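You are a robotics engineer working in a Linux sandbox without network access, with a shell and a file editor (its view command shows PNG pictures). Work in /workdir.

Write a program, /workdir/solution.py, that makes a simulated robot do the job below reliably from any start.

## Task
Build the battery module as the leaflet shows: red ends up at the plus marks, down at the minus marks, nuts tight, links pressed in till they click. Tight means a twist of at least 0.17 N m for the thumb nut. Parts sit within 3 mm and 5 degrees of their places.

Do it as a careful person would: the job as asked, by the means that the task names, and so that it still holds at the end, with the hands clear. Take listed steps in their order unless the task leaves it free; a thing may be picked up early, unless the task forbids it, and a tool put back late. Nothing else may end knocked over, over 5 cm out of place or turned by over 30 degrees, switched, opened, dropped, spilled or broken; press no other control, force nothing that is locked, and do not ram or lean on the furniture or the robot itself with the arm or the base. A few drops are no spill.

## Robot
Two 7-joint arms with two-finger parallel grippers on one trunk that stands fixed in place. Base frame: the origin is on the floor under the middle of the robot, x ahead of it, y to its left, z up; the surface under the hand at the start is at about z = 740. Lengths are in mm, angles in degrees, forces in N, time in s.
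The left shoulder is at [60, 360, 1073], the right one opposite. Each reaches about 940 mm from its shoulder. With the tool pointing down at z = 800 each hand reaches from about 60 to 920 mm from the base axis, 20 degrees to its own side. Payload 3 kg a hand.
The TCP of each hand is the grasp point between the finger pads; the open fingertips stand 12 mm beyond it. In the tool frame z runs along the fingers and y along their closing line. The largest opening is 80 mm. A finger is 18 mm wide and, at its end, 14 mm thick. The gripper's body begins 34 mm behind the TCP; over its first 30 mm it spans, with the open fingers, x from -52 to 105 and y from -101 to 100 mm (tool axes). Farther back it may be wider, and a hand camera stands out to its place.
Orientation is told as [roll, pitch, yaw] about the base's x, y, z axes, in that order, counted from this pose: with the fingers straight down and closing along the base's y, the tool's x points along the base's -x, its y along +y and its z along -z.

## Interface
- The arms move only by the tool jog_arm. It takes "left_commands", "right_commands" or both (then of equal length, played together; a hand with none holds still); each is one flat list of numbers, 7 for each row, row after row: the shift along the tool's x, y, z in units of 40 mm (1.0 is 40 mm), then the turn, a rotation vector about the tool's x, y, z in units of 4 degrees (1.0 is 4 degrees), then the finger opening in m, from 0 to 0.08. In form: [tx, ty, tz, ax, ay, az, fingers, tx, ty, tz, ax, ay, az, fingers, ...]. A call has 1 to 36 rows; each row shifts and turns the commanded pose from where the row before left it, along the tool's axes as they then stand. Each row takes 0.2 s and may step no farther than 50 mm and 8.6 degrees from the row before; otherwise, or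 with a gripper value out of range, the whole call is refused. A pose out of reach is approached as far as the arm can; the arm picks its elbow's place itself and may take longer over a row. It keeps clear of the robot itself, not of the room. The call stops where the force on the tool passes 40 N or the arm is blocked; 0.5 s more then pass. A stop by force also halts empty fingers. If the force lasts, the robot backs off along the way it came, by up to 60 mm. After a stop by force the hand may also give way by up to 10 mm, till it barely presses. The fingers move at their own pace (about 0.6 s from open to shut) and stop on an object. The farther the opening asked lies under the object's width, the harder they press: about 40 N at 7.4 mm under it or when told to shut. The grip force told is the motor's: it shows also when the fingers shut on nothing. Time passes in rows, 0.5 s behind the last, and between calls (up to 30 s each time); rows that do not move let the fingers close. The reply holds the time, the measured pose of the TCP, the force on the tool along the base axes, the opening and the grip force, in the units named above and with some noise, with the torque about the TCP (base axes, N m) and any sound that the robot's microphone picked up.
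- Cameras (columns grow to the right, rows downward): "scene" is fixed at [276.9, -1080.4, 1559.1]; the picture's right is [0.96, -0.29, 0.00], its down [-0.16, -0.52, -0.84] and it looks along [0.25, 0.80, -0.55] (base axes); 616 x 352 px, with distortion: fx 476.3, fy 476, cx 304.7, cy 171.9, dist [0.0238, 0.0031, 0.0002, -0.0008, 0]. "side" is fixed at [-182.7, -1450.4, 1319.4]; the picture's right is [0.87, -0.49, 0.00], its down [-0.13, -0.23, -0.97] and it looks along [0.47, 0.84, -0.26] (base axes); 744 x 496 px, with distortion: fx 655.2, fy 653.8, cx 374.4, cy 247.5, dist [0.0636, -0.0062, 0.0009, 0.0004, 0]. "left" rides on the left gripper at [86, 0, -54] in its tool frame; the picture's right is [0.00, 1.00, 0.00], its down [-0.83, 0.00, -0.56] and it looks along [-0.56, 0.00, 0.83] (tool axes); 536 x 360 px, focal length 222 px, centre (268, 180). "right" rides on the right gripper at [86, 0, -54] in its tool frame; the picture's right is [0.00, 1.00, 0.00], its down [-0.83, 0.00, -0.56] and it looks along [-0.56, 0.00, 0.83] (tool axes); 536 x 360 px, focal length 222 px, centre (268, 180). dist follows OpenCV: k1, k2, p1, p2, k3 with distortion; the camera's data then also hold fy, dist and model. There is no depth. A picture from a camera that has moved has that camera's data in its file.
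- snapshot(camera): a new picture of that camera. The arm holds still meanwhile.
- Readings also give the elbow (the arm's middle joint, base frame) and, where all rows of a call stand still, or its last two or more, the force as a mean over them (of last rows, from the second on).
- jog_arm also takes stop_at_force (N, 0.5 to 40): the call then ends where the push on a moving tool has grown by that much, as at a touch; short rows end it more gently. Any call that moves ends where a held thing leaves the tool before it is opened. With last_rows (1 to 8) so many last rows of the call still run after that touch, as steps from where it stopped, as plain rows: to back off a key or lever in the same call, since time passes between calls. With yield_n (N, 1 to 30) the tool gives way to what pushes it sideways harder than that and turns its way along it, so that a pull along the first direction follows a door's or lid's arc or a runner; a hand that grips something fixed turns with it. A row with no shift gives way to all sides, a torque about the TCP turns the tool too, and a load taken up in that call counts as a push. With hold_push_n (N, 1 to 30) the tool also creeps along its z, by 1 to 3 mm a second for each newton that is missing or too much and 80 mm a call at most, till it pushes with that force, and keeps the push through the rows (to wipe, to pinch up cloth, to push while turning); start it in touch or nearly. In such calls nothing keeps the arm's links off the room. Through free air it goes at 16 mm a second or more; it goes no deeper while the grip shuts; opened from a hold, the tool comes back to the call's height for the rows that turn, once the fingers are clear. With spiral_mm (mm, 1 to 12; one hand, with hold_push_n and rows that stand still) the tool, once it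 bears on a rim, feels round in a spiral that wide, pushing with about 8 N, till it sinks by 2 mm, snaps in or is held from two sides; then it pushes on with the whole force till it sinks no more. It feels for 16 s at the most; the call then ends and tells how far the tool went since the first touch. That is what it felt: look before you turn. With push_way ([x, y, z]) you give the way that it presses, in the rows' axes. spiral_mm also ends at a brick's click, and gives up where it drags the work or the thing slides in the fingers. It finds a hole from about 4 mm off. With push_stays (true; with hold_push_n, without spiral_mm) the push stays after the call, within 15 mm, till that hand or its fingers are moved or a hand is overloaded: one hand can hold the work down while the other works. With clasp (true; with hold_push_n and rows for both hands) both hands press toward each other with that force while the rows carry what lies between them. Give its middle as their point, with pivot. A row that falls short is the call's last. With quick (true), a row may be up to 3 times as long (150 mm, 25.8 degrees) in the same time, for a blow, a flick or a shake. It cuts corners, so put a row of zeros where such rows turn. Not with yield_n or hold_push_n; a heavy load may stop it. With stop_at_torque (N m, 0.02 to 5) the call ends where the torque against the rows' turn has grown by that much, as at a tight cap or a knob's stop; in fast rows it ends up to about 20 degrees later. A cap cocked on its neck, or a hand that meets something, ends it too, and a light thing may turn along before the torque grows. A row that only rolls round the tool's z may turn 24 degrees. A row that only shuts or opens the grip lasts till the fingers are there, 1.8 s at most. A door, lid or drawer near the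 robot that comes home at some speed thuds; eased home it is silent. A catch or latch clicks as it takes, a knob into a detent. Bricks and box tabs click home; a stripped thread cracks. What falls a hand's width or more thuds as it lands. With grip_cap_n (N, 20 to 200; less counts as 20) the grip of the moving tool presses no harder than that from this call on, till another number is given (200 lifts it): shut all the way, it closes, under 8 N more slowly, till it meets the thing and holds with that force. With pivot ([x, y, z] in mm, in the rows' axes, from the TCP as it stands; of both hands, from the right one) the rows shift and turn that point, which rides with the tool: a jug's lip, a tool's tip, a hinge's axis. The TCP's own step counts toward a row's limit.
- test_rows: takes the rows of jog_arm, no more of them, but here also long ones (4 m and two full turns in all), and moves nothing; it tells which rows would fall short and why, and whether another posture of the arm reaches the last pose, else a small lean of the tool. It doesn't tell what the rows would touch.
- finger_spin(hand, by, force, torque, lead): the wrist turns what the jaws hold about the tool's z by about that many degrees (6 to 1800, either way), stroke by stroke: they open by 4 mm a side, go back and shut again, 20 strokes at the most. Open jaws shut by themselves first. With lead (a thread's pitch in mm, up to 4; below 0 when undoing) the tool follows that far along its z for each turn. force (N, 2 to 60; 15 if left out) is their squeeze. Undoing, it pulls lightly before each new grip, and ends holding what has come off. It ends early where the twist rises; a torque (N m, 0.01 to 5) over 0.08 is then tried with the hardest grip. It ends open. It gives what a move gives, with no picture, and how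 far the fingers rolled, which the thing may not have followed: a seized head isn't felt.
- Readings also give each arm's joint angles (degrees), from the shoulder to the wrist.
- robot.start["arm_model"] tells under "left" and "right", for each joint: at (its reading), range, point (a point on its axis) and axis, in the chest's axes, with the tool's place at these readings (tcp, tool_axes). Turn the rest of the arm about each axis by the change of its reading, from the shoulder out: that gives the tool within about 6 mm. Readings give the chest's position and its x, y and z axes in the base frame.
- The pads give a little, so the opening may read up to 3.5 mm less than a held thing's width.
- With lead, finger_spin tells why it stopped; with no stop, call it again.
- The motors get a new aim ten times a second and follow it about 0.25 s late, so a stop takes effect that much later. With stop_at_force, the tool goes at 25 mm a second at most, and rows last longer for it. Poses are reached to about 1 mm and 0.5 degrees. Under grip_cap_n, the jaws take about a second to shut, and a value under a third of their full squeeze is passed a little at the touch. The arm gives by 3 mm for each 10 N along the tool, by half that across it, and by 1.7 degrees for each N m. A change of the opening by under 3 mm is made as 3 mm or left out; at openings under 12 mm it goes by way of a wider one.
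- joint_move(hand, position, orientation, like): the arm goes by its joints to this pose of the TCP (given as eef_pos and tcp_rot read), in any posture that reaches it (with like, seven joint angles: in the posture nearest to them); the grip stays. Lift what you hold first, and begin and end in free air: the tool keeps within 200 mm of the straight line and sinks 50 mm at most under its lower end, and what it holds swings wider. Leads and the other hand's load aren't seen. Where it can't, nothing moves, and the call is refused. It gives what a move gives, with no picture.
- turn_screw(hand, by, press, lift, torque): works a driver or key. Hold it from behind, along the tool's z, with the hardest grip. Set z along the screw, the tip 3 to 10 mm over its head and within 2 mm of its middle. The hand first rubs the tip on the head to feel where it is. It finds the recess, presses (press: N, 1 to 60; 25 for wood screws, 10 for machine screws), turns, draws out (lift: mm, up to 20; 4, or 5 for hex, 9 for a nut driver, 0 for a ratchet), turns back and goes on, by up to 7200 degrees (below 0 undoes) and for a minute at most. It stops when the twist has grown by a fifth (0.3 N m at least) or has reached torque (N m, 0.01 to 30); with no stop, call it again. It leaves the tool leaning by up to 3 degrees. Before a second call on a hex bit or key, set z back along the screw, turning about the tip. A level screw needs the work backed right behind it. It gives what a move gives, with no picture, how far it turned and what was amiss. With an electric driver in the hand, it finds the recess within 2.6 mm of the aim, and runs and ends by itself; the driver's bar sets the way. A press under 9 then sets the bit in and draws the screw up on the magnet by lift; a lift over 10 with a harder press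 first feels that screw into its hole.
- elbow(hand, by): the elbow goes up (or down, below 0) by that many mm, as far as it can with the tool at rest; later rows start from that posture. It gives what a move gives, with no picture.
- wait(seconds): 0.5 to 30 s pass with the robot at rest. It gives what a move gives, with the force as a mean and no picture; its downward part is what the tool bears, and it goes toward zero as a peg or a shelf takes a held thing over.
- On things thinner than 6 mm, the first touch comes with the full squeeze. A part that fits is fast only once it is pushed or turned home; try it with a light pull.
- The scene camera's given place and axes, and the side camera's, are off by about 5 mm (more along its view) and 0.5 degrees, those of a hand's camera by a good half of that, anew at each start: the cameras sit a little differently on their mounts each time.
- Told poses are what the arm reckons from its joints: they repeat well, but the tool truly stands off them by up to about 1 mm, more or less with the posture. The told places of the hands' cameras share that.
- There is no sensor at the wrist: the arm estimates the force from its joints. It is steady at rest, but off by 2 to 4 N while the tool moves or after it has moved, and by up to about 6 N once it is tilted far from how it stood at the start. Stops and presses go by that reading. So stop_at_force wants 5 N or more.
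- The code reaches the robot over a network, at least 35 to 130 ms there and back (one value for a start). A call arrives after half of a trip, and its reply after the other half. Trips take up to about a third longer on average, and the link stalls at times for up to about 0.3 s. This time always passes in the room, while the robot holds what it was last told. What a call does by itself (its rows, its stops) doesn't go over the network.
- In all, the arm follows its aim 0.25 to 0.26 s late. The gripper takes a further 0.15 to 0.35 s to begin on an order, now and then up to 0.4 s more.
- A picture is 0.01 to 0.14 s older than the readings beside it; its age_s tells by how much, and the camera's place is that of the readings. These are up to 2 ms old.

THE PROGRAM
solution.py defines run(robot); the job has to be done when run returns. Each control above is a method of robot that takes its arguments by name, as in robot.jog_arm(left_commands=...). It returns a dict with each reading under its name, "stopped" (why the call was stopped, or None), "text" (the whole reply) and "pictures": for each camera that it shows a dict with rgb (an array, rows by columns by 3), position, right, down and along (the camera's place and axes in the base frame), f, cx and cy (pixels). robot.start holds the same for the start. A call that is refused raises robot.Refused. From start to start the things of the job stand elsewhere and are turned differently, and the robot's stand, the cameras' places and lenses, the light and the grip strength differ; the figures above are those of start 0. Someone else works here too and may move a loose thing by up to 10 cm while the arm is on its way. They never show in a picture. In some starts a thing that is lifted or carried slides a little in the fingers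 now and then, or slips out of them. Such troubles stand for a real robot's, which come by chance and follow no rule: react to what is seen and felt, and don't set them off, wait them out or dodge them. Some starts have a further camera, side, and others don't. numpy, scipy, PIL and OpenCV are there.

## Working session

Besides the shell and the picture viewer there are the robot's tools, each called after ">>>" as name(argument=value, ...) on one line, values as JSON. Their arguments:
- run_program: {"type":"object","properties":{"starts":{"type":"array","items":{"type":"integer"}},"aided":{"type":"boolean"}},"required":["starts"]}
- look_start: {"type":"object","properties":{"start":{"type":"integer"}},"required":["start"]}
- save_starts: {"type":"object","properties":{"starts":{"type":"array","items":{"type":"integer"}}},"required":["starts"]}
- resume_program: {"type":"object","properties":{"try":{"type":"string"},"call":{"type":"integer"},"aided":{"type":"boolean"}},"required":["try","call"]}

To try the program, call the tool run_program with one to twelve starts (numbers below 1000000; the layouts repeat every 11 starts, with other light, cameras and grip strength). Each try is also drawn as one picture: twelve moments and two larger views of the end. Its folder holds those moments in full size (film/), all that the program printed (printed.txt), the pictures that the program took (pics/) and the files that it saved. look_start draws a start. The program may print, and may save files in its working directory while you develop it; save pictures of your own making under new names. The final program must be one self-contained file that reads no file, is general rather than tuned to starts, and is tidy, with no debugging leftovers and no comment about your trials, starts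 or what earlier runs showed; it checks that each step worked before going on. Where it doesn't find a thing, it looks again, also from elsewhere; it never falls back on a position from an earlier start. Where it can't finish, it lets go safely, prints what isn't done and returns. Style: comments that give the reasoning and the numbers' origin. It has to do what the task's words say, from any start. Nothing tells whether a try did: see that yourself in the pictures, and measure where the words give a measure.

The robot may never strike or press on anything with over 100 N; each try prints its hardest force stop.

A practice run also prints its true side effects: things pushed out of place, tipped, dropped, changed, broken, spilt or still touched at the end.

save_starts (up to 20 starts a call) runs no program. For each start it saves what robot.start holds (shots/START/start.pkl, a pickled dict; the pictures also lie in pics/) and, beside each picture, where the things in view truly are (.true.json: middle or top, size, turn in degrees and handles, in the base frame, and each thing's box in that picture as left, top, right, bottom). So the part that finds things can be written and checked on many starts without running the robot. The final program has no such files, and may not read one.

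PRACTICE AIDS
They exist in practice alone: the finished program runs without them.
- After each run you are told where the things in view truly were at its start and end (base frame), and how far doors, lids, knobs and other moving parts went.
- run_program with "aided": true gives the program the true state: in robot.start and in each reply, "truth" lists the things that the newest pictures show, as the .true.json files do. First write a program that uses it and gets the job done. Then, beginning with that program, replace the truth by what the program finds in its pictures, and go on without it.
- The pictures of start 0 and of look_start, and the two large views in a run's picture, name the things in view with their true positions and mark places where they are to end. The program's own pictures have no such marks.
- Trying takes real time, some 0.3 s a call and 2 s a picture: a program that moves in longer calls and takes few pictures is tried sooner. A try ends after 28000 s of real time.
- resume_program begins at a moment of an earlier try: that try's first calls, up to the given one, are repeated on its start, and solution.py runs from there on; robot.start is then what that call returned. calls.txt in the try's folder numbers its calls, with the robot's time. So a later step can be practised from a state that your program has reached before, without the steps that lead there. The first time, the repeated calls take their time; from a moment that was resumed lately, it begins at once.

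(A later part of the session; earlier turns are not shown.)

```bash
cd /workdir && cat src/c_vision.py src/d_arm.py
```

```text
# ---------------------------------------------------------------- pictures

# A hand camera in the tool frame, as told: its columns are right, down and along.
CAMERA = pose([86, 0, -53.5], np.transpose([[0, 1, 0], [-0.8266, 0, -0.5628], [-0.5628, 0, 0.8266]]))
# For each colour class, the mix of red, green and blue (the table being 1, 1, 1) that is
# higher on it than round it. Mixes that sum to zero do not see shadows on the table.
EDGE_MIX = {"teal": (-1, 1, 0), "red": (1, -1, 0), "warm": (0.5, 0, -0.5), "pale": (1, 0, -1),
            "white": (0, 1, 0), "mark": (1, 0, 0), "dark": (0, -1, 0), "hole": (0, -1, 0)}
# For each colour class that is searched for, the prisms that may look like it.
LOOKS = {"teal": ["teal"], "red": ["red", "warm"], "orange": ["warm"], "warm": ["red", "warm"],
         "pale": ["pale", "white"], "white": ["pale", "white"], "dark": ["dark", "hole", None]}


def grown(mask, pixels):
    return cv2.dilate(mask.astype(np.uint8), np.ones((2 * pixels + 1,) * 2, np.uint8)) > 0


def ramp(value, zero, one):
    return np.clip((value - zero) / (one - zero), 0, 1)


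class View:
    """One picture of a hand camera, with colours taken relative to the table's."""

    def __init__(self, picture, arm):
        self.arm, self.opening = arm, arm.width
        self.rgb = picture["rgb"].astype(np.float32)
        self.focal, self.centre = picture["f"], np.array([picture["cx"], picture["cy"]]) - 0.5
        axes = Rotation.from_matrix(np.transpose([picture[k] for k in ("right", "down", "along")]))
        self.told = pose(picture["position"], axes.as_matrix()) @ np.linalg.inv(pose(
            CAMERA[:3, 3], Rotation.from_matrix(CAMERA[:3, :3]).as_matrix()))
        self.lead = self.told[:3, 3] - arm.told[:3, 3]
        self.size = np.array(self.rgb.shape[1::-1])
        pixels = np.dstack(np.meshgrid(*map(np.arange, self.size)))
        self.rays = np.dstack([(pixels - self.centre) / self.focal, np.ones(pixels.shape[:2])]).astype(np.float32)
        self.classify()
        self.cover([])

    @property
    def tool(self):
        return pose(self.told[:3, 3] + self.arm.bias, self.told[:3, :3])

    @property
    def camera(self):
        return self.tool @ nudged(CAMERA, self.arm.mount)

    def classify(self):
        smooth = cv2.GaussianBlur(self.rgb, (0, 0), 0.6) + 6  # the 6 calms the grain of dark pixels
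        if self.arm.table_colour is None:
            spots = pose([[x, y, TABLE] for x in range(350, 900, 10) for y in range(-450, 450, 10)])
            u, v, _, seen = self.pixels(spots[:, :3, 3])
            self.arm.table_colour = np.median(smooth[v[seen], u[seen]], 0)
        logs = np.log(smooth / self.arm.table_colour)
        like = (np.ptp(logs, axis=2) < 0.12) & (abs(logs[..., 1]) < 0.7)
        self.table = np.median(smooth[like], 0) if like.sum() > 2000 else self.arm.table_colour
        red, light, blue = np.moveaxis(np.log(smooth / self.table), 2, 0)
        red, blue = red - light, blue - light
        teal, warm = ramp(red, -0.25, -0.6), ramp(red, 0.45, 0.75)
        grey = ramp(red - blue, 0.1, 0.22) * (1 - warm)
        # A nut's top is a dark grey; its sides mirror the table, but far darker than a shadow.
        dark = np.maximum(ramp(light, -1.1, -1.6), grey * ramp(light, -0.5, -0.8))
        self.classes = {
            "teal": teal, "red": warm * ramp(blue, -0.6, -0.35), "orange": warm * ramp(blue, -0.35, -0.6),
            "warm": ramp(red - blue, 0.5, 0.9), "pale": grey * ramp(light, -0.9, -0.6),
            "white": grey * ramp(light, -0.15, 0.1), "dark": dark * (1 - teal) * (1 - warm),
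            "hole": ramp(light, 0.1, -0.3), "table": ramp(np.hypot(red, blue), 0.16, 0.08) * ramp(light, -1.2, -0.9)}
        self.classes["mark"] = np.maximum(self.classes["red"], grey * ramp(light, 0.1, 0.3))

    def edge_image(self, colour):
        return self.rgb @ (np.array(EDGE_MIX[colour]) / self.table).astype(np.float32)

    def project(self, points, camera=None):
        """Column, row and depth of points in the base frame."""
        camera = self.camera if camera is None else camera
        local = (points - camera[:3, 3]) @ camera[:3, :3]
        depth = local[..., 2:]
        return np.concatenate([self.centre + self.focal * local[..., :2] / np.maximum(depth, 1), depth], -1)

    def pixels(self, points):
        spots = self.project(points)
        inside = np.all((spots[..., :2] > 0) & (spots[..., :2] < self.size - 1), -1) & (spots[..., 2] > 10)
        u, v = np.moveaxis(np.clip(spots[..., :2] + 0.5, 0, self.size - 1).astype(int), -1, 0)
        return u, v, spots[..., 2], inside

    def render(self, prisms, frame):
        """For each pixel, the depth at which its ray meets the prisms (else infinite), and
        the number of the prism that it meets."""
        depth = np.full(self.rays.shape[:2], np.inf, np.float32)
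        number = np.full(depth.shape, -1, np.int8)
        eye = np.linalg.inv(frame) @ self.camera
        for k, prism in enumerate(prisms):
            spots = self.project(prism.corners, eye)
            low, high = np.zeros(2, int), self.size
            if spots[:, 2].min() > 1:
                low = np.clip(spots[:, :2].min(0), 0, self.size).astype(int)
                high = np.clip(spots[:, :2].max(0) + 2, 0, self.size).astype(int)
            if spots[:, 2].max() < 1 or (high <= low).any():
                continue
            window = np.s_[low[1]:high[1], low[0]:high[0]]
            slope = np.tensordot((prism.normals @ eye[:3, :3]).astype(np.float32), self.rays[window], (1, 2))
            reach = (prism.levels - prism.normals @ eye[:3, 3]).astype(np.float32)[:, None, None] / (slope + 1e-9)
            enter, leave = np.where(slope < 0, reach, 0).max(0), np.where(slope < 0, np.inf, reach).min(0)
            front = (enter < leave) & (enter < depth[window])
            depth[window][front], number[window][front] = enter[front], k
        return depth, number

    def cover(self, things):
        """Start afresh from what is known to stand in the picture: the hand and these things."""
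        hand = self.render([block(*box) for box in hand_boxes(self.opening)[:8]], self.tool)[0]
        self.depth = cv2.erode(hand, np.ones((5, 5), np.uint8))
        self.clutter = np.isfinite(self.depth)  # where any colour may show: the hand, the leaflet
        self.claimed = dict.fromkeys(self.classes, self.clutter)
        for thing in things:
            self.add(thing)

    def add(self, thing):
        depth, number = self.render(thing.shape.prisms, thing.pose)
        front = depth < self.depth
        self.depth = np.minimum(self.depth, depth)
        for colour, looks in LOOKS.items() if front.any() else ():
            mask = np.array([prism.colour in looks for prism in thing.shape.prisms] + [False])[number]
            self.claimed[colour] = (self.claimed[colour] & grown(~front, 2)) | grown(mask & front, 2)
        if thing.shape is LEAFLET:
            self.clutter = self.clutter | grown(number == 0, 2)

    def strange(self, colour):
        """Pixels of a colour that no known thing accounts for."""
        return (self.classes[colour] > 0.5) & ~self.claimed[colour] & ~self.clutter


# ---------------------------------------------------------------- fitting outlines

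def outline_samples(spots, merge):
    """Points 2 px apart on the outlines of convex point sets, as (set, corner, next corner,
    share of the way, normal). With merge, points that another set covers are left out."""
    hulls = [cv2.convexHull(s[:, :2].astype(np.float32), returnPoints=False).ravel() for s in spots]
    edges = []
    for points, hull in zip(spots, hulls):
        start, side = points[hull, :2], points[np.roll(hull, -1), :2] - points[hull, :2]
        length = np.maximum(np.linalg.norm(side, axis=1), 1e-6)
        edges.append((start, side, length, np.c_[side[:, 1], -side[:, 0]] / length[:, None]))
    for k, (hull, (start, side, length, normal)) in enumerate(zip(hulls, edges)):
        ends = np.cumsum(length)
        way = np.arange(1, ends[-1], max(2, ends[-1] / 400))
        i = np.searchsorted(ends, way)
        left = ends[i] - way
        keep = (length[i] < 6) | (np.minimum(left, length[i] - left) > 1.5)  # blur rounds the corners
        share = 1 - left / length[i]
        beyond = start[i] + share[:, None] * side[i] + normal[i]
        for j, (other, _, _, outward) in enumerate(edges):
            if merge and j != k:
                keep &= (beyond @ outward.T - np.sum(other * outward, 1)).max(1) > 1
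        yield hull[i][keep], np.roll(hull, -1)[i][keep], share[keep, None], normal[i][keep]


def nearest_edge(image, points, normals, reach):
    """How far along each normal the image falls most steeply, and by how much per pixel."""
    steps = np.arange(-reach - 1, reach + 1.01, 0.25)
    line = (points[:, None] + steps[:, None] * normals[:, None]).astype(np.float32)
    values = map_coordinates(image, [line[..., 1], line[..., 0]], order=3, cval=np.nan, prefilter=False)
    fall, steps = values[:, :-4] - values[:, 4:], steps[2:-2]
    peak = (fall[:, 1:-1] >= fall[:, :-2]) & (fall[:, 1:-1] >= fall[:, 2:])
    worth = np.where(peak, fall[:, 1:-1], 0) * np.exp(-0.5 * (steps[1:-1] / reach) ** 2)
    best, each = worth.argmax(1) + 1, np.arange(len(points))
    a, b, c = (np.nan_to_num(fall[each, best + k]) for k in (-1, 0, 1))
    shift = steps[best] + 0.25 * np.clip((a - c) / np.minimum(2 * (a - 2 * b + c), -1e-9), -1, 1)
    return shift, np.where(worth.max(1) > 0, b, 0)


class Outline:
    """Prisms whose joint outline is to match the edges in a view. `where` gives, for the
    unknowns, the camera's pose in the prisms' frame. `sides` may pick samples by their normal."""

    def __init__(self, view, prisms, where, merge=True, sides=None):
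        self.view, self.prisms, self.where, self.merge, self.sides = view, prisms, where, merge, sides
        self.images = {colour: view.edge_image(colour) for colour in EDGE_MIX.keys() & {p.colour for p in prisms}}

    def equations(self, unknowns, reach):
        view = self.view
        cameras = [self.where(unknowns + nudge) for nudge in 0.01 * np.eye(len(unknowns) + 1)[:, 1:]]
        prisms = [p for p in self.prisms if view.project(p.corners, cameras[0])[:, 2].min() > 10
                  and p.facing * (cameras[0][2, 3] - p.z[0]) >= 0]
        spots = [np.array([view.project(p.corners, camera) for camera in cameras]) for p in prisms]
        for prism, corners, (a, b, share, normals) in zip(
                prisms, spots, outline_samples([s[0] for s in spots], self.merge)):
            if prism.colour not in self.images:
                continue
            points = corners[:, a] * (1 - share) + corners[:, b] * share
            good = np.all((points[0, :, :2] > 2) & (points[0, :, :2] < view.size - 3), 1)
            if self.sides:
                good &= self.sides(normals)
            else:
                for offset in both(2):
                    u, v = np.clip(points[0, :, :2] + offset * normals + 0.5, 0, view.size - 1).astype(int).T
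                    good &= view.depth[v, u] > points[0, :, 2] - 3
            if good.any():
                points, normals = points[:, good, :2], normals[good]
                shift, fall = nearest_edge(self.images[prism.colour], points[0], normals, reach)
                slope = np.sum((points[1:] - points[0]) * normals, 2).T / 0.01
                yield np.c_[slope, np.ones(len(shift)), np.where(fall > 0.035, shift, np.nan)]  # weaker: grain


def fit(outlines, doubt, reaches=(5, 3, 2, 2)):
    """Unknowns (expected at 0, within `doubt`) that lay the outlines on the edges, by robust
    least squares, looking `reaches` px for an edge. Also gives the share that lies on one.
    Light and blur move all edges in or out by some 0.4 px; that is one more unknown."""
    unknowns, stiffness = np.zeros(len(doubt)), np.r_[doubt, 0.4] ** -2.0
    for reach in reaches:
        rows = np.vstack([np.zeros((0, len(doubt) + 2))]
                         + [row for outline in outlines for row in outline.equations(unknowns, reach)])
        found = rows[np.isfinite(rows[:, -1])]
        if len(found) < 10:
            return unknowns, 0.0
        slope, shift, step = found[:, :-1], found[:, -1], 0 * stiffness
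        for _ in range(8):
            rest = shift - slope @ step
            # Neighbouring samples err alike, so each counts as good to 1 px only.
            weighted = slope.T / (1 + (rest / max(0.3, 1.5 * np.median(abs(rest)))) ** 2)
            step = np.linalg.solve(weighted @ slope + np.diag(stiffness),
                                   weighted @ shift - stiffness * np.r_[unknowns, 0])
        unknowns = unknowns + step[:-1]
    return unknowns, np.sum(1 / (1 + (rest / 0.8) ** 4)) / len(rows)


def outlines_of(shape, view, where):
    prints = [prism for prism in shape.prisms if prism.facing]
    return [Outline(view, shape.solids, where), Outline(view, prints, where, merge=False)]


def refine(shape, views, frame, doubt, reaches=(5, 3, 2, 2), about=None):
    """The pose near `frame` that fits the views best, after the share of its outline that
    lies on edges. The doubt is in shifts and turns along the axes of the pose `about`."""
    about = pose(frame[:3, 3]) if about is None else about
    local = np.linalg.inv(about) @ frame

    def moved(x):
        return about @ pose(x[:3], turn(x[3:])) @ local

    outlines = []
    for view in views:
        if view.pixels(carry(frame, shape.probes[:, :3]))[3].any():
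            outlines += outlines_of(shape, view, lambda x, eye=view.camera: np.linalg.inv(moved(x)) @ eye)
    change, share = fit(outlines, doubt, reaches)
    return share, moved(change)


# ---------------------------------------------------------------- finding things

RANDOM = np.random.default_rng(0)
SLIDING = np.array([1, 1, 0.02, 0.02, 0.02, 1])  # how a thing that rests on the table can move
ANYHOW = np.ones(6)
SEATED = np.array([0.2, 0.2, 0.6, 0.3, 0.3, 0.2])  # a pocket, stud or hole leaves it little but its height


def agreement(shape, views, frames):
    """For each pose, the share of its surface in view that shows the shape's colours.
    What is hidden, or has that colour for a known reason, counts neither way."""
    hit, seen = np.zeros(len(frames)), np.zeros(len(frames))
    points = carry(frames, shape.probes[:, :3]).astype(np.float32)
    normals = (shape.probes[:, 3:] @ frames[:, :3, :3].transpose(0, 2, 1)).astype(np.float32)
    for view in views:
        u, v, depth, inside = view.pixels(points)
        sight = view.camera[:3, 3].astype(np.float32) - points
        facing = np.sum(sight * normals, 2) / np.linalg.norm(sight, axis=2)
        weight = np.clip(2 * facing, 0, 1) * (inside & (depth < view.depth[v, u] - 3))
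        for colour in sorted(set(shape.colours)):
            these = shape.colours == colour
            spots = v[:, these], u[:, these]
            counts = weight[:, these] * ~view.claimed[colour][spots]
            hit += np.sum(counts * view.classes[colour][spots], 1)
< truncated lines 272-437 >
...=1, seats=()):
    """Up to `count` things of a shape. Those in the seats or at rest on the table are looked for
    first, and a middling match is taken only when two searches have shown no better one."""
    found, matches = [], [judge(shape, views, seat, SEATED) for seat in seats]
    DBG(shape.name, 'seats', [round(q, 2) for q, _ in matches]) if matches else 0  #DEV

    def accept(least):
        for quality, frame in sorted(matches, key=first, reverse=True):
            if quality > least and len(found) < count and overlap(shape, views, frame) > 0.25:
                found.append(Thing(shape, frame))
                for view in views:
                    view.add(found[-1])

    accept(0.68)
    for resting, least in (True, 0.68), (True, 0.56), (False, 0.56), (True, 0.5), (False, 0.5):
        if len(found) < count and (resting or shape in PARTS):
            frames = guesses(shape, views, 3000, resting)
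            for _, frame in peaks(shape, views, frames, SLIDING if resting else ANYHOW, 6 + 2 * count):
                known = any(apart(shape, frame, other) < 9 for _, other in matches)
                if len(found) < count and not known and overlap(shape, views, frame) > 0.25:
                    matches.append(best_pose(shape, views, frame) if shape in PARTS
                                   else judge(shape, views, frame, SLIDING))
                    DBG(shape.name,round(matches[-1][0],2),(matches[-1][1][:3,3].round(1),round(angle(matches[-1][1][:3,2],EZ))),resting)  #DEV
                    accept(0.68)
            accept(least)
    return found


def pad_outlines(view, mount):
    """The outer edges of the black finger pads: the one thing in view that rides with the tool."""
    def where(x):
        return nudged(CAMERA, mount(x))

    outlines = []
    for way in both(1):
        gap = view.opening / 2
        front = block(at(PAD[0]), sorted(way * np.array([gap + 1, gap + PAD[1]])), (-4, PAD[2]), "dark")
        top = block((PAD[3], 8), sorted(way * np.array([gap + 1, gap + PAD[4]])), at(PAD[5]), "dark")
        for face, end in ((front, -1), (top, 1)):
            outlines.append(Outline(view, [face], where,
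                                    sides=lambda n, way=way, end=end: (way * n[:, 0] > 0.3) | (end * n[:, 1] > 0.95)))
    return outlines


def mount_from_pads(views):
    """A first value for how the camera sits off its told place, which may be 8 mm."""
    best = (0, np.zeros(6))
    for start in itertools.product((0, -5, 5), (0, -5, 5), (0,), (0,), (0,), (0,)):
        outlines = [outline for view in views for outline in pad_outlines(view, lambda x: start + x)]
        change, support = fit(outlines, [4, 4, 4, 0.1, 0.1, 0.1], (9, 6, 4, 2))
        best = max(best, (support, start + change), key=first)
    return best[1]


def calibrate(arm, views, holder):
    """Fit the camera's mount to the finger pads and to the holder's marks, seen from several
    sides. Returns where the holder then stands for this arm."""
    marks, start = [prism for prism in holder.shape.prisms if prism.facing], arm.mount

    def holder_at(x):
        return nudged(holder.pose, [*x[6:9], 0, 0, x[9]])

    outlines = pad_outlines(views[-1], lambda x: start + x[:6]) + pad_outlines(views[-2], lambda x: start + x[:6])
    for view in views:
        outlines.append(Outline(view, marks, lambda x, tool=view.tool: np.linalg.inv(holder_at(x)) @ tool
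                                @ nudged(CAMERA, start + x[:6]), merge=False))
    change, support = fit(outlines, [2, 2, 2, 0.5, 0.5, 0.5, 5, 5, 2, 2], (6, 4, 3, 2, 2))
    if support < 0.4:
        raise Trouble("the holder's marks are not seen clearly")
    arm.mount = start + change[:6]
    return holder_at(change)


def plus_marks(views, holder):
    """For each pocket, whether its mark is a red plus (else it is a white minus)."""
    votes = np.zeros(6)
    spots = np.array([[[x + dx, 31 + dy, 8.3] for dx in both(6) for dy in both(5)] for x in SLOTS])
    for view in views:
        u, v, depth, inside = view.pixels(carry(holder.pose, spots))
        clear = inside & (depth < view.depth[v, u] + 5)
        votes += np.sum(clear * (view.classes["red"][v, u] - view.classes["white"][v, u]), 1)
    return votes > 0

# ---------------------------------------------------------------- the arms

class Arm:
    """One arm, driven by absolute poses. The rows of jog_arm are relative to the
    commanded pose, which the robot does not tell, so it is tracked here as `aim`."""

    def __init__(self, robot, side):
        self.robot, self.side = robot, side
        self.sign = 1 if side == "left" else -1
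        self.shoulder = np.array([60.0, 360.0 * self.sign, 1073.0])
        self.mount = np.zeros(6)  # how the camera sits off its told place
        self.bias = np.zeros(3)  # from the tool's place as a picture tells it to its true place
        self.lead = np.zeros(3)  # from the tool's reading to its place as a picture tells it
        self.table_colour = None
        self.part, self.grasp = None, None  # what it holds, and the tool's pose in that thing's frame
        self.clicked = False
        self.mishaps = []  # tool poses at which the present step has gone wrong
        self.read(robot.start)
        self.aim, self.opening = self.tool, 80.0
        self.home = pose([400, 430 * self.sign, 1050], DOWN)  # clear of the work and of the other arm

    def read(self, reply):
        self.reply = reply
        axes = Rotation.from_euler("xyz", reply[self.side + "_tcp_rot"], degrees=True).as_matrix()
        self.told = pose(reply[self.side + "_eef_pos"], axes @ DOWN)
        self.width, self.joints = reply[self.side + "_gripper_width"], reply[self.side + "_joint angles"]
        self.clicked |= bool(re.search("heard:.*(snap|click)", reply["text"]))

    def call(self, control, **arguments):
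        try:
            self.read(getattr(self.robot, control)(**arguments))
        except self.robot.Refused as refusal:
            raise Trouble(f"{control} is refused: {refusal}")
        return self.reply["stopped"]

    def miss(self, target):
        return offset(self.tool, target)

    @property
    def tool(self):
        return pose(self.told[:3, 3] + self.lead + self.bias, self.told[:3, :3])

    @property
    def load(self):
        """The pose of what it holds."""
        return self.tool @ np.linalg.inv(self.grasp)

    def correct(self, bias, views):
        """Take over the calibration: the views are of the arm at rest."""
        before = self.tool
        self.bias, self.lead = bias, np.median([view.lead for view in views], 0)
        self.aim = self.tool @ np.linalg.inv(before) @ self.aim

    def look(self, things=()):
        view = View(self.robot.snapshot(camera=self.side)["pictures"][self.side], self)
        view.cover(things)
        return view

    def wrist(self, tools):
        """The middle of the wrist. By the arm's model it lies 207 mm behind the TCP and 88 mm
        off the tool's axis, toward the shoulder."""
        axis = tools[..., :3, 2]
        behind = tools[..., :3, 3] - 207 * axis
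        return behind + 88 * unit(np.cross(axis, np.cross(self.shoulder - behind, axis)))

    def bend(self, tools):
        """By how much the tool stands steeper than the forearm, in the arm's upright plane. By the
        model the upper arm is 327 mm long, the forearm 393, and its axis is 12 degrees off its line."""
        inward = self.shoulder - self.wrist(tools)
        far, back = size(inward), -tools[..., :3, 2]
        forearm = np.arcsin(inward[..., 2] / far) + np.arccos(np.minimum((far ** 2 + 393 ** 2 - 327 ** 2) / (786 * far), 1))
        return np.degrees(np.arctan2(back[..., 2], np.sum(back * unit(inward * [1, 1, 0]), -1)) - forearm) - 12

    def last_joint(self, tools):
        """The last joint's angle from the middle of its range, which is 166 degrees each way."""
        local = np.einsum("...i,...ij->...j", self.wrist(tools) - tools[..., :3, 3], tools[..., :3, :3])
        return (np.degrees(np.arctan2(local[..., 1], local[..., 0])) + 45 * self.sign + 180) % 360 - 180

    def middle_yaw(self, tools):
        """The yaw of an upright tool with the last joint at the middle of its range."""
        out = tools[..., :3, 3] - 207 * tools[..., :3, 2] - self.shoulder
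        return np.degrees(np.arctan2(out[..., 1], out[..., 0])) - 45 * self.sign

    def wrist_angles(self, tools):
        """The tool's lean (a rotation vector) and its yaw. The yaw is counted like the last
        joint's angle, so a plain blend of two never crosses that joint's stop."""
        lean = swing(-EZ, tools[..., :3, 2])
        across = np.einsum("...ij,...j->...i", turn(-lean), tools[..., :3, 1])
        yaw = np.degrees(np.arctan2(-across[..., 0], across[..., 1]))
        near = self.middle_yaw(tools) + self.last_joint(tools)
        return lean, near + (yaw - near + 180) % 360 - 180

    def strain(self, tools):
        """How awkward each tool pose is. It is infinite out of reach, which ends where the wrist
        is 719 mm from the shoulder, and where a leaning tool would bend the wrist backward,
        for the wrist then hangs below the hand and can touch the table."""
        stretch, twist = size(self.wrist(tools) - self.shoulder), abs(self.last_joint(tools))
        lean, bend = angle(tools[..., :3, 2], -EZ), self.bend(tools)
        crossing = -self.sign * (tools[..., 1, 3] - 207 * tools[..., 1, 2])  # into the other arm's half
        excesses = [(0.1, lean), (0.1, 25 - bend), (0.15, stretch - 660), (1, stretch - 705), (0.15, twist - 110),
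                    (0.03, crossing)]
        for mishap in self.mishaps:  # the next try is to differ by some 60 mm or 45 degrees
            unlike = size(tools[..., :2, 3] - mishap[:2, 3]) / 60 + size(size(tools[..., :3, :3] - mishap[:3, :3]))
            excesses.append((12, 1.2 - unlike))
        cost = sum(weight * np.maximum(excess, 0) for weight, excess in excesses)
        possible = (stretch < 714) & (stretch > 280) & (twist < 158) & (crossing < 200) & (bend > np.minimum(lean - 25, 10))
        return np.where(possible, cost, np.inf)

    def between(self, start, end, step, twist):
        """Poses from start (left out) to end, at most step mm and twist degrees apart."""
        (lean0, yaw0), (lean1, yaw1) = self.wrist_angles(start), self.wrist_angles(end)
        sweep = np.hypot(yaw1 - yaw0, np.linalg.norm(lean1 - lean0))
        shift = end[:3, 3] - start[:3, 3]
        count = int(max(1, np.ceil(np.linalg.norm(shift) / step), np.ceil(sweep / twist)))
        while True:
            part = np.linspace(0, 1, count + 1)[:, None]
            axes = turn(lean0 + part * (lean1 - lean0)) @ turn((yaw0 + part * (yaw1 - yaw0)) * EZ) @ DOWN
            if np.linalg.norm(rotvec(axes[1:] @ axes[:-1].transpose(0, 2, 1)), axis=1).max() <= twist:
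                return list(pose(start[:3, 3] + part * shift, axes)[1:])
            count += 1

    def rows(self, poses):
        out = []
        for before, after in zip([self.aim] + poses, poses):
            change = np.linalg.inv(before) @ after
            out += [*change[:3, 3] / 40, *rotvec(change[:3, :3]) / 4, self.opening / 1000]
        return {self.side + "_commands": [float(value) for value in out]}

    def go(self, *way, opening=None, step=45, twist=8, rest=0, **options):
        """Move through the poses; returns why the robot stopped, or None."""
        if opening is not None:
            self.opening = float(np.clip(opening, 0, 80))
        poses = []
        for start, end in zip((self.aim,) + way, way):
            # The arm trails its aim by a row, so a still row keeps it from cutting a corner.
            poses += [start] * bool(poses) + self.between(start, end, step, twist)
        poses += (poses[-1:] or [self.aim]) * rest
        for done in range(0, len(poses), 36):
            batch = poses[done:done + 36]
            stopped = self.call("jog_arm", **self.rows(batch), **options)
            self.aim = batch[-1]
            if way and not (stopped or options) and size(self.miss(self.aim)) > 2.5:  # stretched far, it is slow
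                LOGGO(self, self.miss(self.aim), {})  #DEV
                stopped = self.call("jog_arm", **self.rows([self.aim] * 5))
            if stopped or size(self.miss(self.aim)) > 15:
                break
        miss = self.miss(self.aim)
        LOGGO(self, miss, options)  #DEV
        if stopped or "hold_push_n" in options:
            self.aim = self.tool
        elif way and self.reply[self.side + "_ft_force"][2] < 4.5:  # pressing, it keeps its aim
            # Half of a small miss is taken as an error of the tracked aim, half as joint friction.
            self.aim = nudged(self.aim, miss / 2) if size(miss) < 2.5 else self.tool
        if self.part and self.width < 5:
            name, self.part = self.part.shape.name, None
            raise Trouble(f"the {name} slipped out of the fingers")
        return stopped

    def reach(self, *way, **options):
        """Move through free air, and make sure of having arrived."""
        stopped = self.go(*way, **options)
        if not stopped and 4 < size(self.miss(way[-1])) < 20:
            stopped = self.go(way[-1], **options)
        if stopped or size(self.miss(way[-1])) > 4:
            raise Trouble(f"the {self.side} arm did not get through: {stopped or 'it fell short'}")

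    @property
    def contorted(self):
        """Whether the wrist is bent backward (joint 6) or rolled over (joint 5)."""
        return self.joints[5] < 0 or abs(self.joints[4]) > 115

    def push(self, force, *way, **options):
        """Press straight down with a force, at rest or along a way."""
        down = [float(value) for value in -self.tool[2, :3]]
        self.go(*way, rest=4, hold_push_n=force, push_way=down, **options)

    def unwind(self):
        """Long work leaves the joints near their stops; take up the plain posture for `home` again."""
        self.call("joint_move", hand=self.side, position=self.home[:3, 3].tolist(), orientation=[0, 0, 0],
                  like=[-10, -35, 0, 155, 0, 60, -10])
        self.aim = self.tool

    def lift_elbow(self):
        """Left to itself the elbow drifts aside, and as the hand draws back it then swings out,
        as far as the wall. From its highest place it stays over the shoulder."""
        self.call("elbow", hand=self.side, by=300)
        log('    elbow', self.side, self.joints, self.reply[self.side + '_elbow'], self.miss(self.aim).round(1))  #DEV

    def reaches(self, way):
        poses = []
        for start, end in zip([self.aim] + way, way):
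            poses += self.between(start, end, 1000, 45)
        try:
            text = self.robot.test_rows(**self.rows(poses))["text"]
        except self.robot.Refused:
            return False
        log('   test_rows', text[:300]) if "every row is in reach" not in text else 0  #DEV
        return "every row is in reach" in text
```

```bash
cd /workdir && sed -n 180,350p src/c_vision.py
```

```text
        view = self.view
        cameras = [self.where(unknowns + nudge) for nudge in 0.01 * np.eye(len(unknowns) + 1)[:, 1:]]
        prisms = [p for p in self.prisms if view.project(p.corners, cameras[0])[:, 2].min() > 10
                  and p.facing * (cameras[0][2, 3] - p.z[0]) >= 0]
        spots = [np.array([view.project(p.corners, camera) for camera in cameras]) for p in prisms]
        for prism, corners, (a, b, share, normals) in zip(
                prisms, spots, outline_samples([s[0] for s in spots], self.merge)):
            if prism.colour not in self.images:
                continue
            points = corners[:, a] * (1 - share) + corners[:, b] * share
            good = np.all((points[0, :, :2] > 2) & (points[0, :, :2] < view.size - 3), 1)
            if self.sides:
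                good &= self.sides(normals)
            else:
                for offset in both(2):
                    u, v = np.clip(points[0, :, :2] + offset * normals + 0.5, 0, view.size - 1).astype(int).T
                    good &= view.depth[v, u] > points[0, :, 2] - 3
            if good.any():
                points, normals = points[:, good, :2], normals[good]
                shift, fall = nearest_edge(self.images[prism.colour], points[0], normals, reach)
                slope = np.sum((points[1:] - points[0]) * normals, 2).T / 0.01
                yield np.c_[slope, np.ones(len(shift)), np.where(fall > 0.035, shift, np.nan)]  # weaker: grain


def fit(outlines, doubt, reaches=(5, 3, 2, 2)):
    """Unknowns (expected at 0, within `doubt`) that lay the outlines on the edges, by robust
    least squares, looking `reaches` px for an edge. Also gives the share that lies on one.
    Light and blur move all edges in or out by some 0.4 px; that is one more unknown."""
    unknowns, stiffness = np.zeros(len(doubt)), np.r_[doubt, 0.4] ** -2.0
    for reach in reaches:
        rows = np.vstack([np.zeros((0, len(doubt) + 2))]
                         + [row for outline in outlines for row in outline.equations(unknowns, reach)])
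        found = rows[np.isfinite(rows[:, -1])]
        if len(found) < 10:
            return unknowns, 0.0
        slope, shift, step = found[:, :-1], found[:, -1], 0 * stiffness
        for _ in range(8):
            rest = shift - slope @ step
            # Neighbouring samples err alike, so each counts as good to 1 px only.
            weighted = slope.T / (1 + (rest / max(0.3, 1.5 * np.median(abs(rest)))) ** 2)
            step = np.linalg.solve(weighted @ slope + np.diag(stiffness),
                                   weighted @ shift - stiffness * np.r_[unknowns, 0])
        unknowns = unknowns + step[:-1]
    return unknowns, np.sum(1 / (1 + (rest / 0.8) ** 4)) / len(rows)


def outlines_of(shape, view, where):
    prints = [prism for prism in shape.prisms if prism.facing]
    return [Outline(view, shape.solids, where), Outline(view, prints, where, merge=False)]


def refine(shape, views, frame, doubt, reaches=(5, 3, 2, 2), about=None):
    """The pose near `frame` that fits the views best, after the share of its outline that
    lies on edges. The doubt is in shifts and turns along the axes of the pose `about`."""
    about = pose(frame[:3, 3]) if about is None else about
    local = np.linalg.inv(about) @ frame

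    def moved(x):
        return about @ pose(x[:3], turn(x[3:])) @ local

    outlines = []
    for view in views:
        if view.pixels(carry(frame, shape.probes[:, :3]))[3].any():
            outlines += outlines_of(shape, view, lambda x, eye=view.camera: np.linalg.inv(moved(x)) @ eye)
    change, share = fit(outlines, doubt, reaches)
    return share, moved(change)


# ---------------------------------------------------------------- finding things

RANDOM = np.random.default_rng(0)
SLIDING = np.array([1, 1, 0.02, 0.02, 0.02, 1])  # how a thing that rests on the table can move
ANYHOW = np.ones(6)
SEATED = np.array([0.2, 0.2, 0.6, 0.3, 0.3, 0.2])  # a pocket, stud or hole leaves it little but its height


def agreement(shape, views, frames):
    """For each pose, the share of its surface in view that shows the shape's colours.
    What is hidden, or has that colour for a known reason, counts neither way."""
    hit, seen = np.zeros(len(frames)), np.zeros(len(frames))
    points = carry(frames, shape.probes[:, :3]).astype(np.float32)
    normals = (shape.probes[:, 3:] @ frames[:, :3, :3].transpose(0, 2, 1)).astype(np.float32)
    for view in views:
        u, v, depth, inside = view.pixels(points)
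        sight = view.camera[:3, 3].astype(np.float32) - points
        facing = np.sum(sight * normals, 2) / np.linalg.norm(sight, axis=2)
        weight = np.clip(2 * facing, 0, 1) * (inside & (depth < view.depth[v, u] - 3))
        for colour in sorted(set(shape.colours)):
            these = shape.colours == colour
            spots = v[:, these], u[:, these]
            counts = weight[:, these] * ~view.claimed[colour][spots]
            hit += np.sum(counts * view.classes[colour][spots], 1)
            seen += counts.sum(1)
    return hit / (seen + 0.06 * len(shape.probes) * np.sqrt(len(views)))  # the unseen earns nothing


def overlap(shape, views, frame):
    """How well the silhouette matches: the share of it that has the shape's colours, less the
    share of a 4 mm margin that has them too. Up to 1; near 0 where little of it is in view."""
    good, area = 0.0, 0.15
    for view in views:
        depth, number = view.render(shape.prisms, frame)
        whole, shown = number >= 0, depth < view.depth - 3
        if not shown.any():
            continue
        matches = [view.classes[prism.colour][shown & (number == k) & ~view.claimed[prism.colour]]
                   for k, prism in enumerate(shape.prisms) if prism.colour]
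        matches = np.concatenate(matches)
        if len(matches):
            scale = view.focal / np.median(depth[whole])  # px per mm
            margin = grown(shown, int(np.ceil(4 * scale))) & ~whole
            spill = (margin & view.strange(shape.seed)).sum() / max(margin.sum(), 1)
            weight = scale * len(matches) / max(whole.sum(), shape.area * scale ** 2 / 3)
            good, area = good + weight * (matches.mean() - spill), area + weight
    return good / area


def blobs(shape, view):
    """The rays through each unexplained patch of the shape's colour that suits its size."""
    count, labels, stats, middles = cv2.connectedComponentsWithStats(view.strange(shape.seed).astype(np.uint8))
    camera = view.camera
    for k in np.flatnonzero(stats[1:, cv2.CC_STAT_AREA] > 12) + 1:
        ray = camera[:3, :3] @ view.rays[int(middles[k, 1]), int(middles[k, 0])]
        depth = (TABLE + 15 - camera[2, 3]) / min(ray[2], -0.01)
        area = stats[k, cv2.CC_STAT_AREA] * (depth / view.focal) ** 2
        if shape is LEAFLET:
            fits = stats[k, cv2.CC_STAT_AREA] > 3000
        else:
            fits = 100 < area < 5 * shape.area and on_table(camera[:3, 3] + depth * ray, -120)
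        if fits:
            yield camera[:3, 3], view.rays[labels == k] @ camera[:3, :3].T


def guesses(shape, views, count, resting):
    """Poses that put a point of the shape's surface on an unexplained pixel of its colour."""
    patches = [patch for view in views for patch in blobs(shape, view)]
    if not patches:
        return np.zeros((0, 4, 4))
    each = count // len(patches) + 1
    count = each * len(patches)
    origins = np.repeat([origin for origin, _ in patches], each, 0)
    rays = np.vstack([RANDOM.choice(rays, each) for _, rays in patches])
    if resting:
        rests = RANDOM.integers(len(shape.rests), size=count)
        yaws = RANDOM.uniform(*both(40 if shape is LEAFLET else 180), (count, 1))  # it faces the robot
        axes = turn(yaws * EZ) @ np.array([rest[0] for rest in shape.rests])[rests]
        height = TABLE + np.array([rest[1] for rest in shape.rests])[rests]
    else:
        axes = Rotation.from_quat(RANDOM.normal(size=(count, 4))).as_matrix()
        height = TABLE - (shape.corners @ axes[:, 2].T).min(0) + 100 * RANDOM.random(count) ** 3
    anchors = np.einsum("nij,nj->ni", axes, RANDOM.choice(shape.anchors, count))
    reach = (height + anchors[:, 2] - origins[:, 2]) / np.minimum(rays[:, 2], -0.01)
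    frames = pose(origins + rays * reach[:, None] - anchors, axes)
    return frames[on_table(frames[:, :3, 3]) & (reach > 0)]


def on_table(points, margin=0):
    """The table between its front edge and its sides, up to 10 cm beyond the hands' reach.
    What stands farther back is the workshop's stock."""
    x, y = points[..., 0], points[..., 1]
    return (x > 260 + margin) & (abs(y) < 610 - margin) & (np.hypot(x, y) < 1020 - margin)


def climb(shape, views, frames, freedom):
    """Improve each pose by ever smaller random steps."""
    scores = agreement(shape, views, frames)
    for stride in np.geomspace(max(5, shape.lever / 8), 1, 5 + int(shape.lever / 60)):
        steps = RANDOM.normal(size=(len(frames), 24, 6)) * freedom * np.repeat([stride, 80 * stride / shape.lever], 3)
        trials = nudged(np.repeat(frames, 24, 0), steps.reshape(-1, 6))
        results = agreement(shape, views, trials).reshape(-1, 24)
        better = results.max(1) > scores
```

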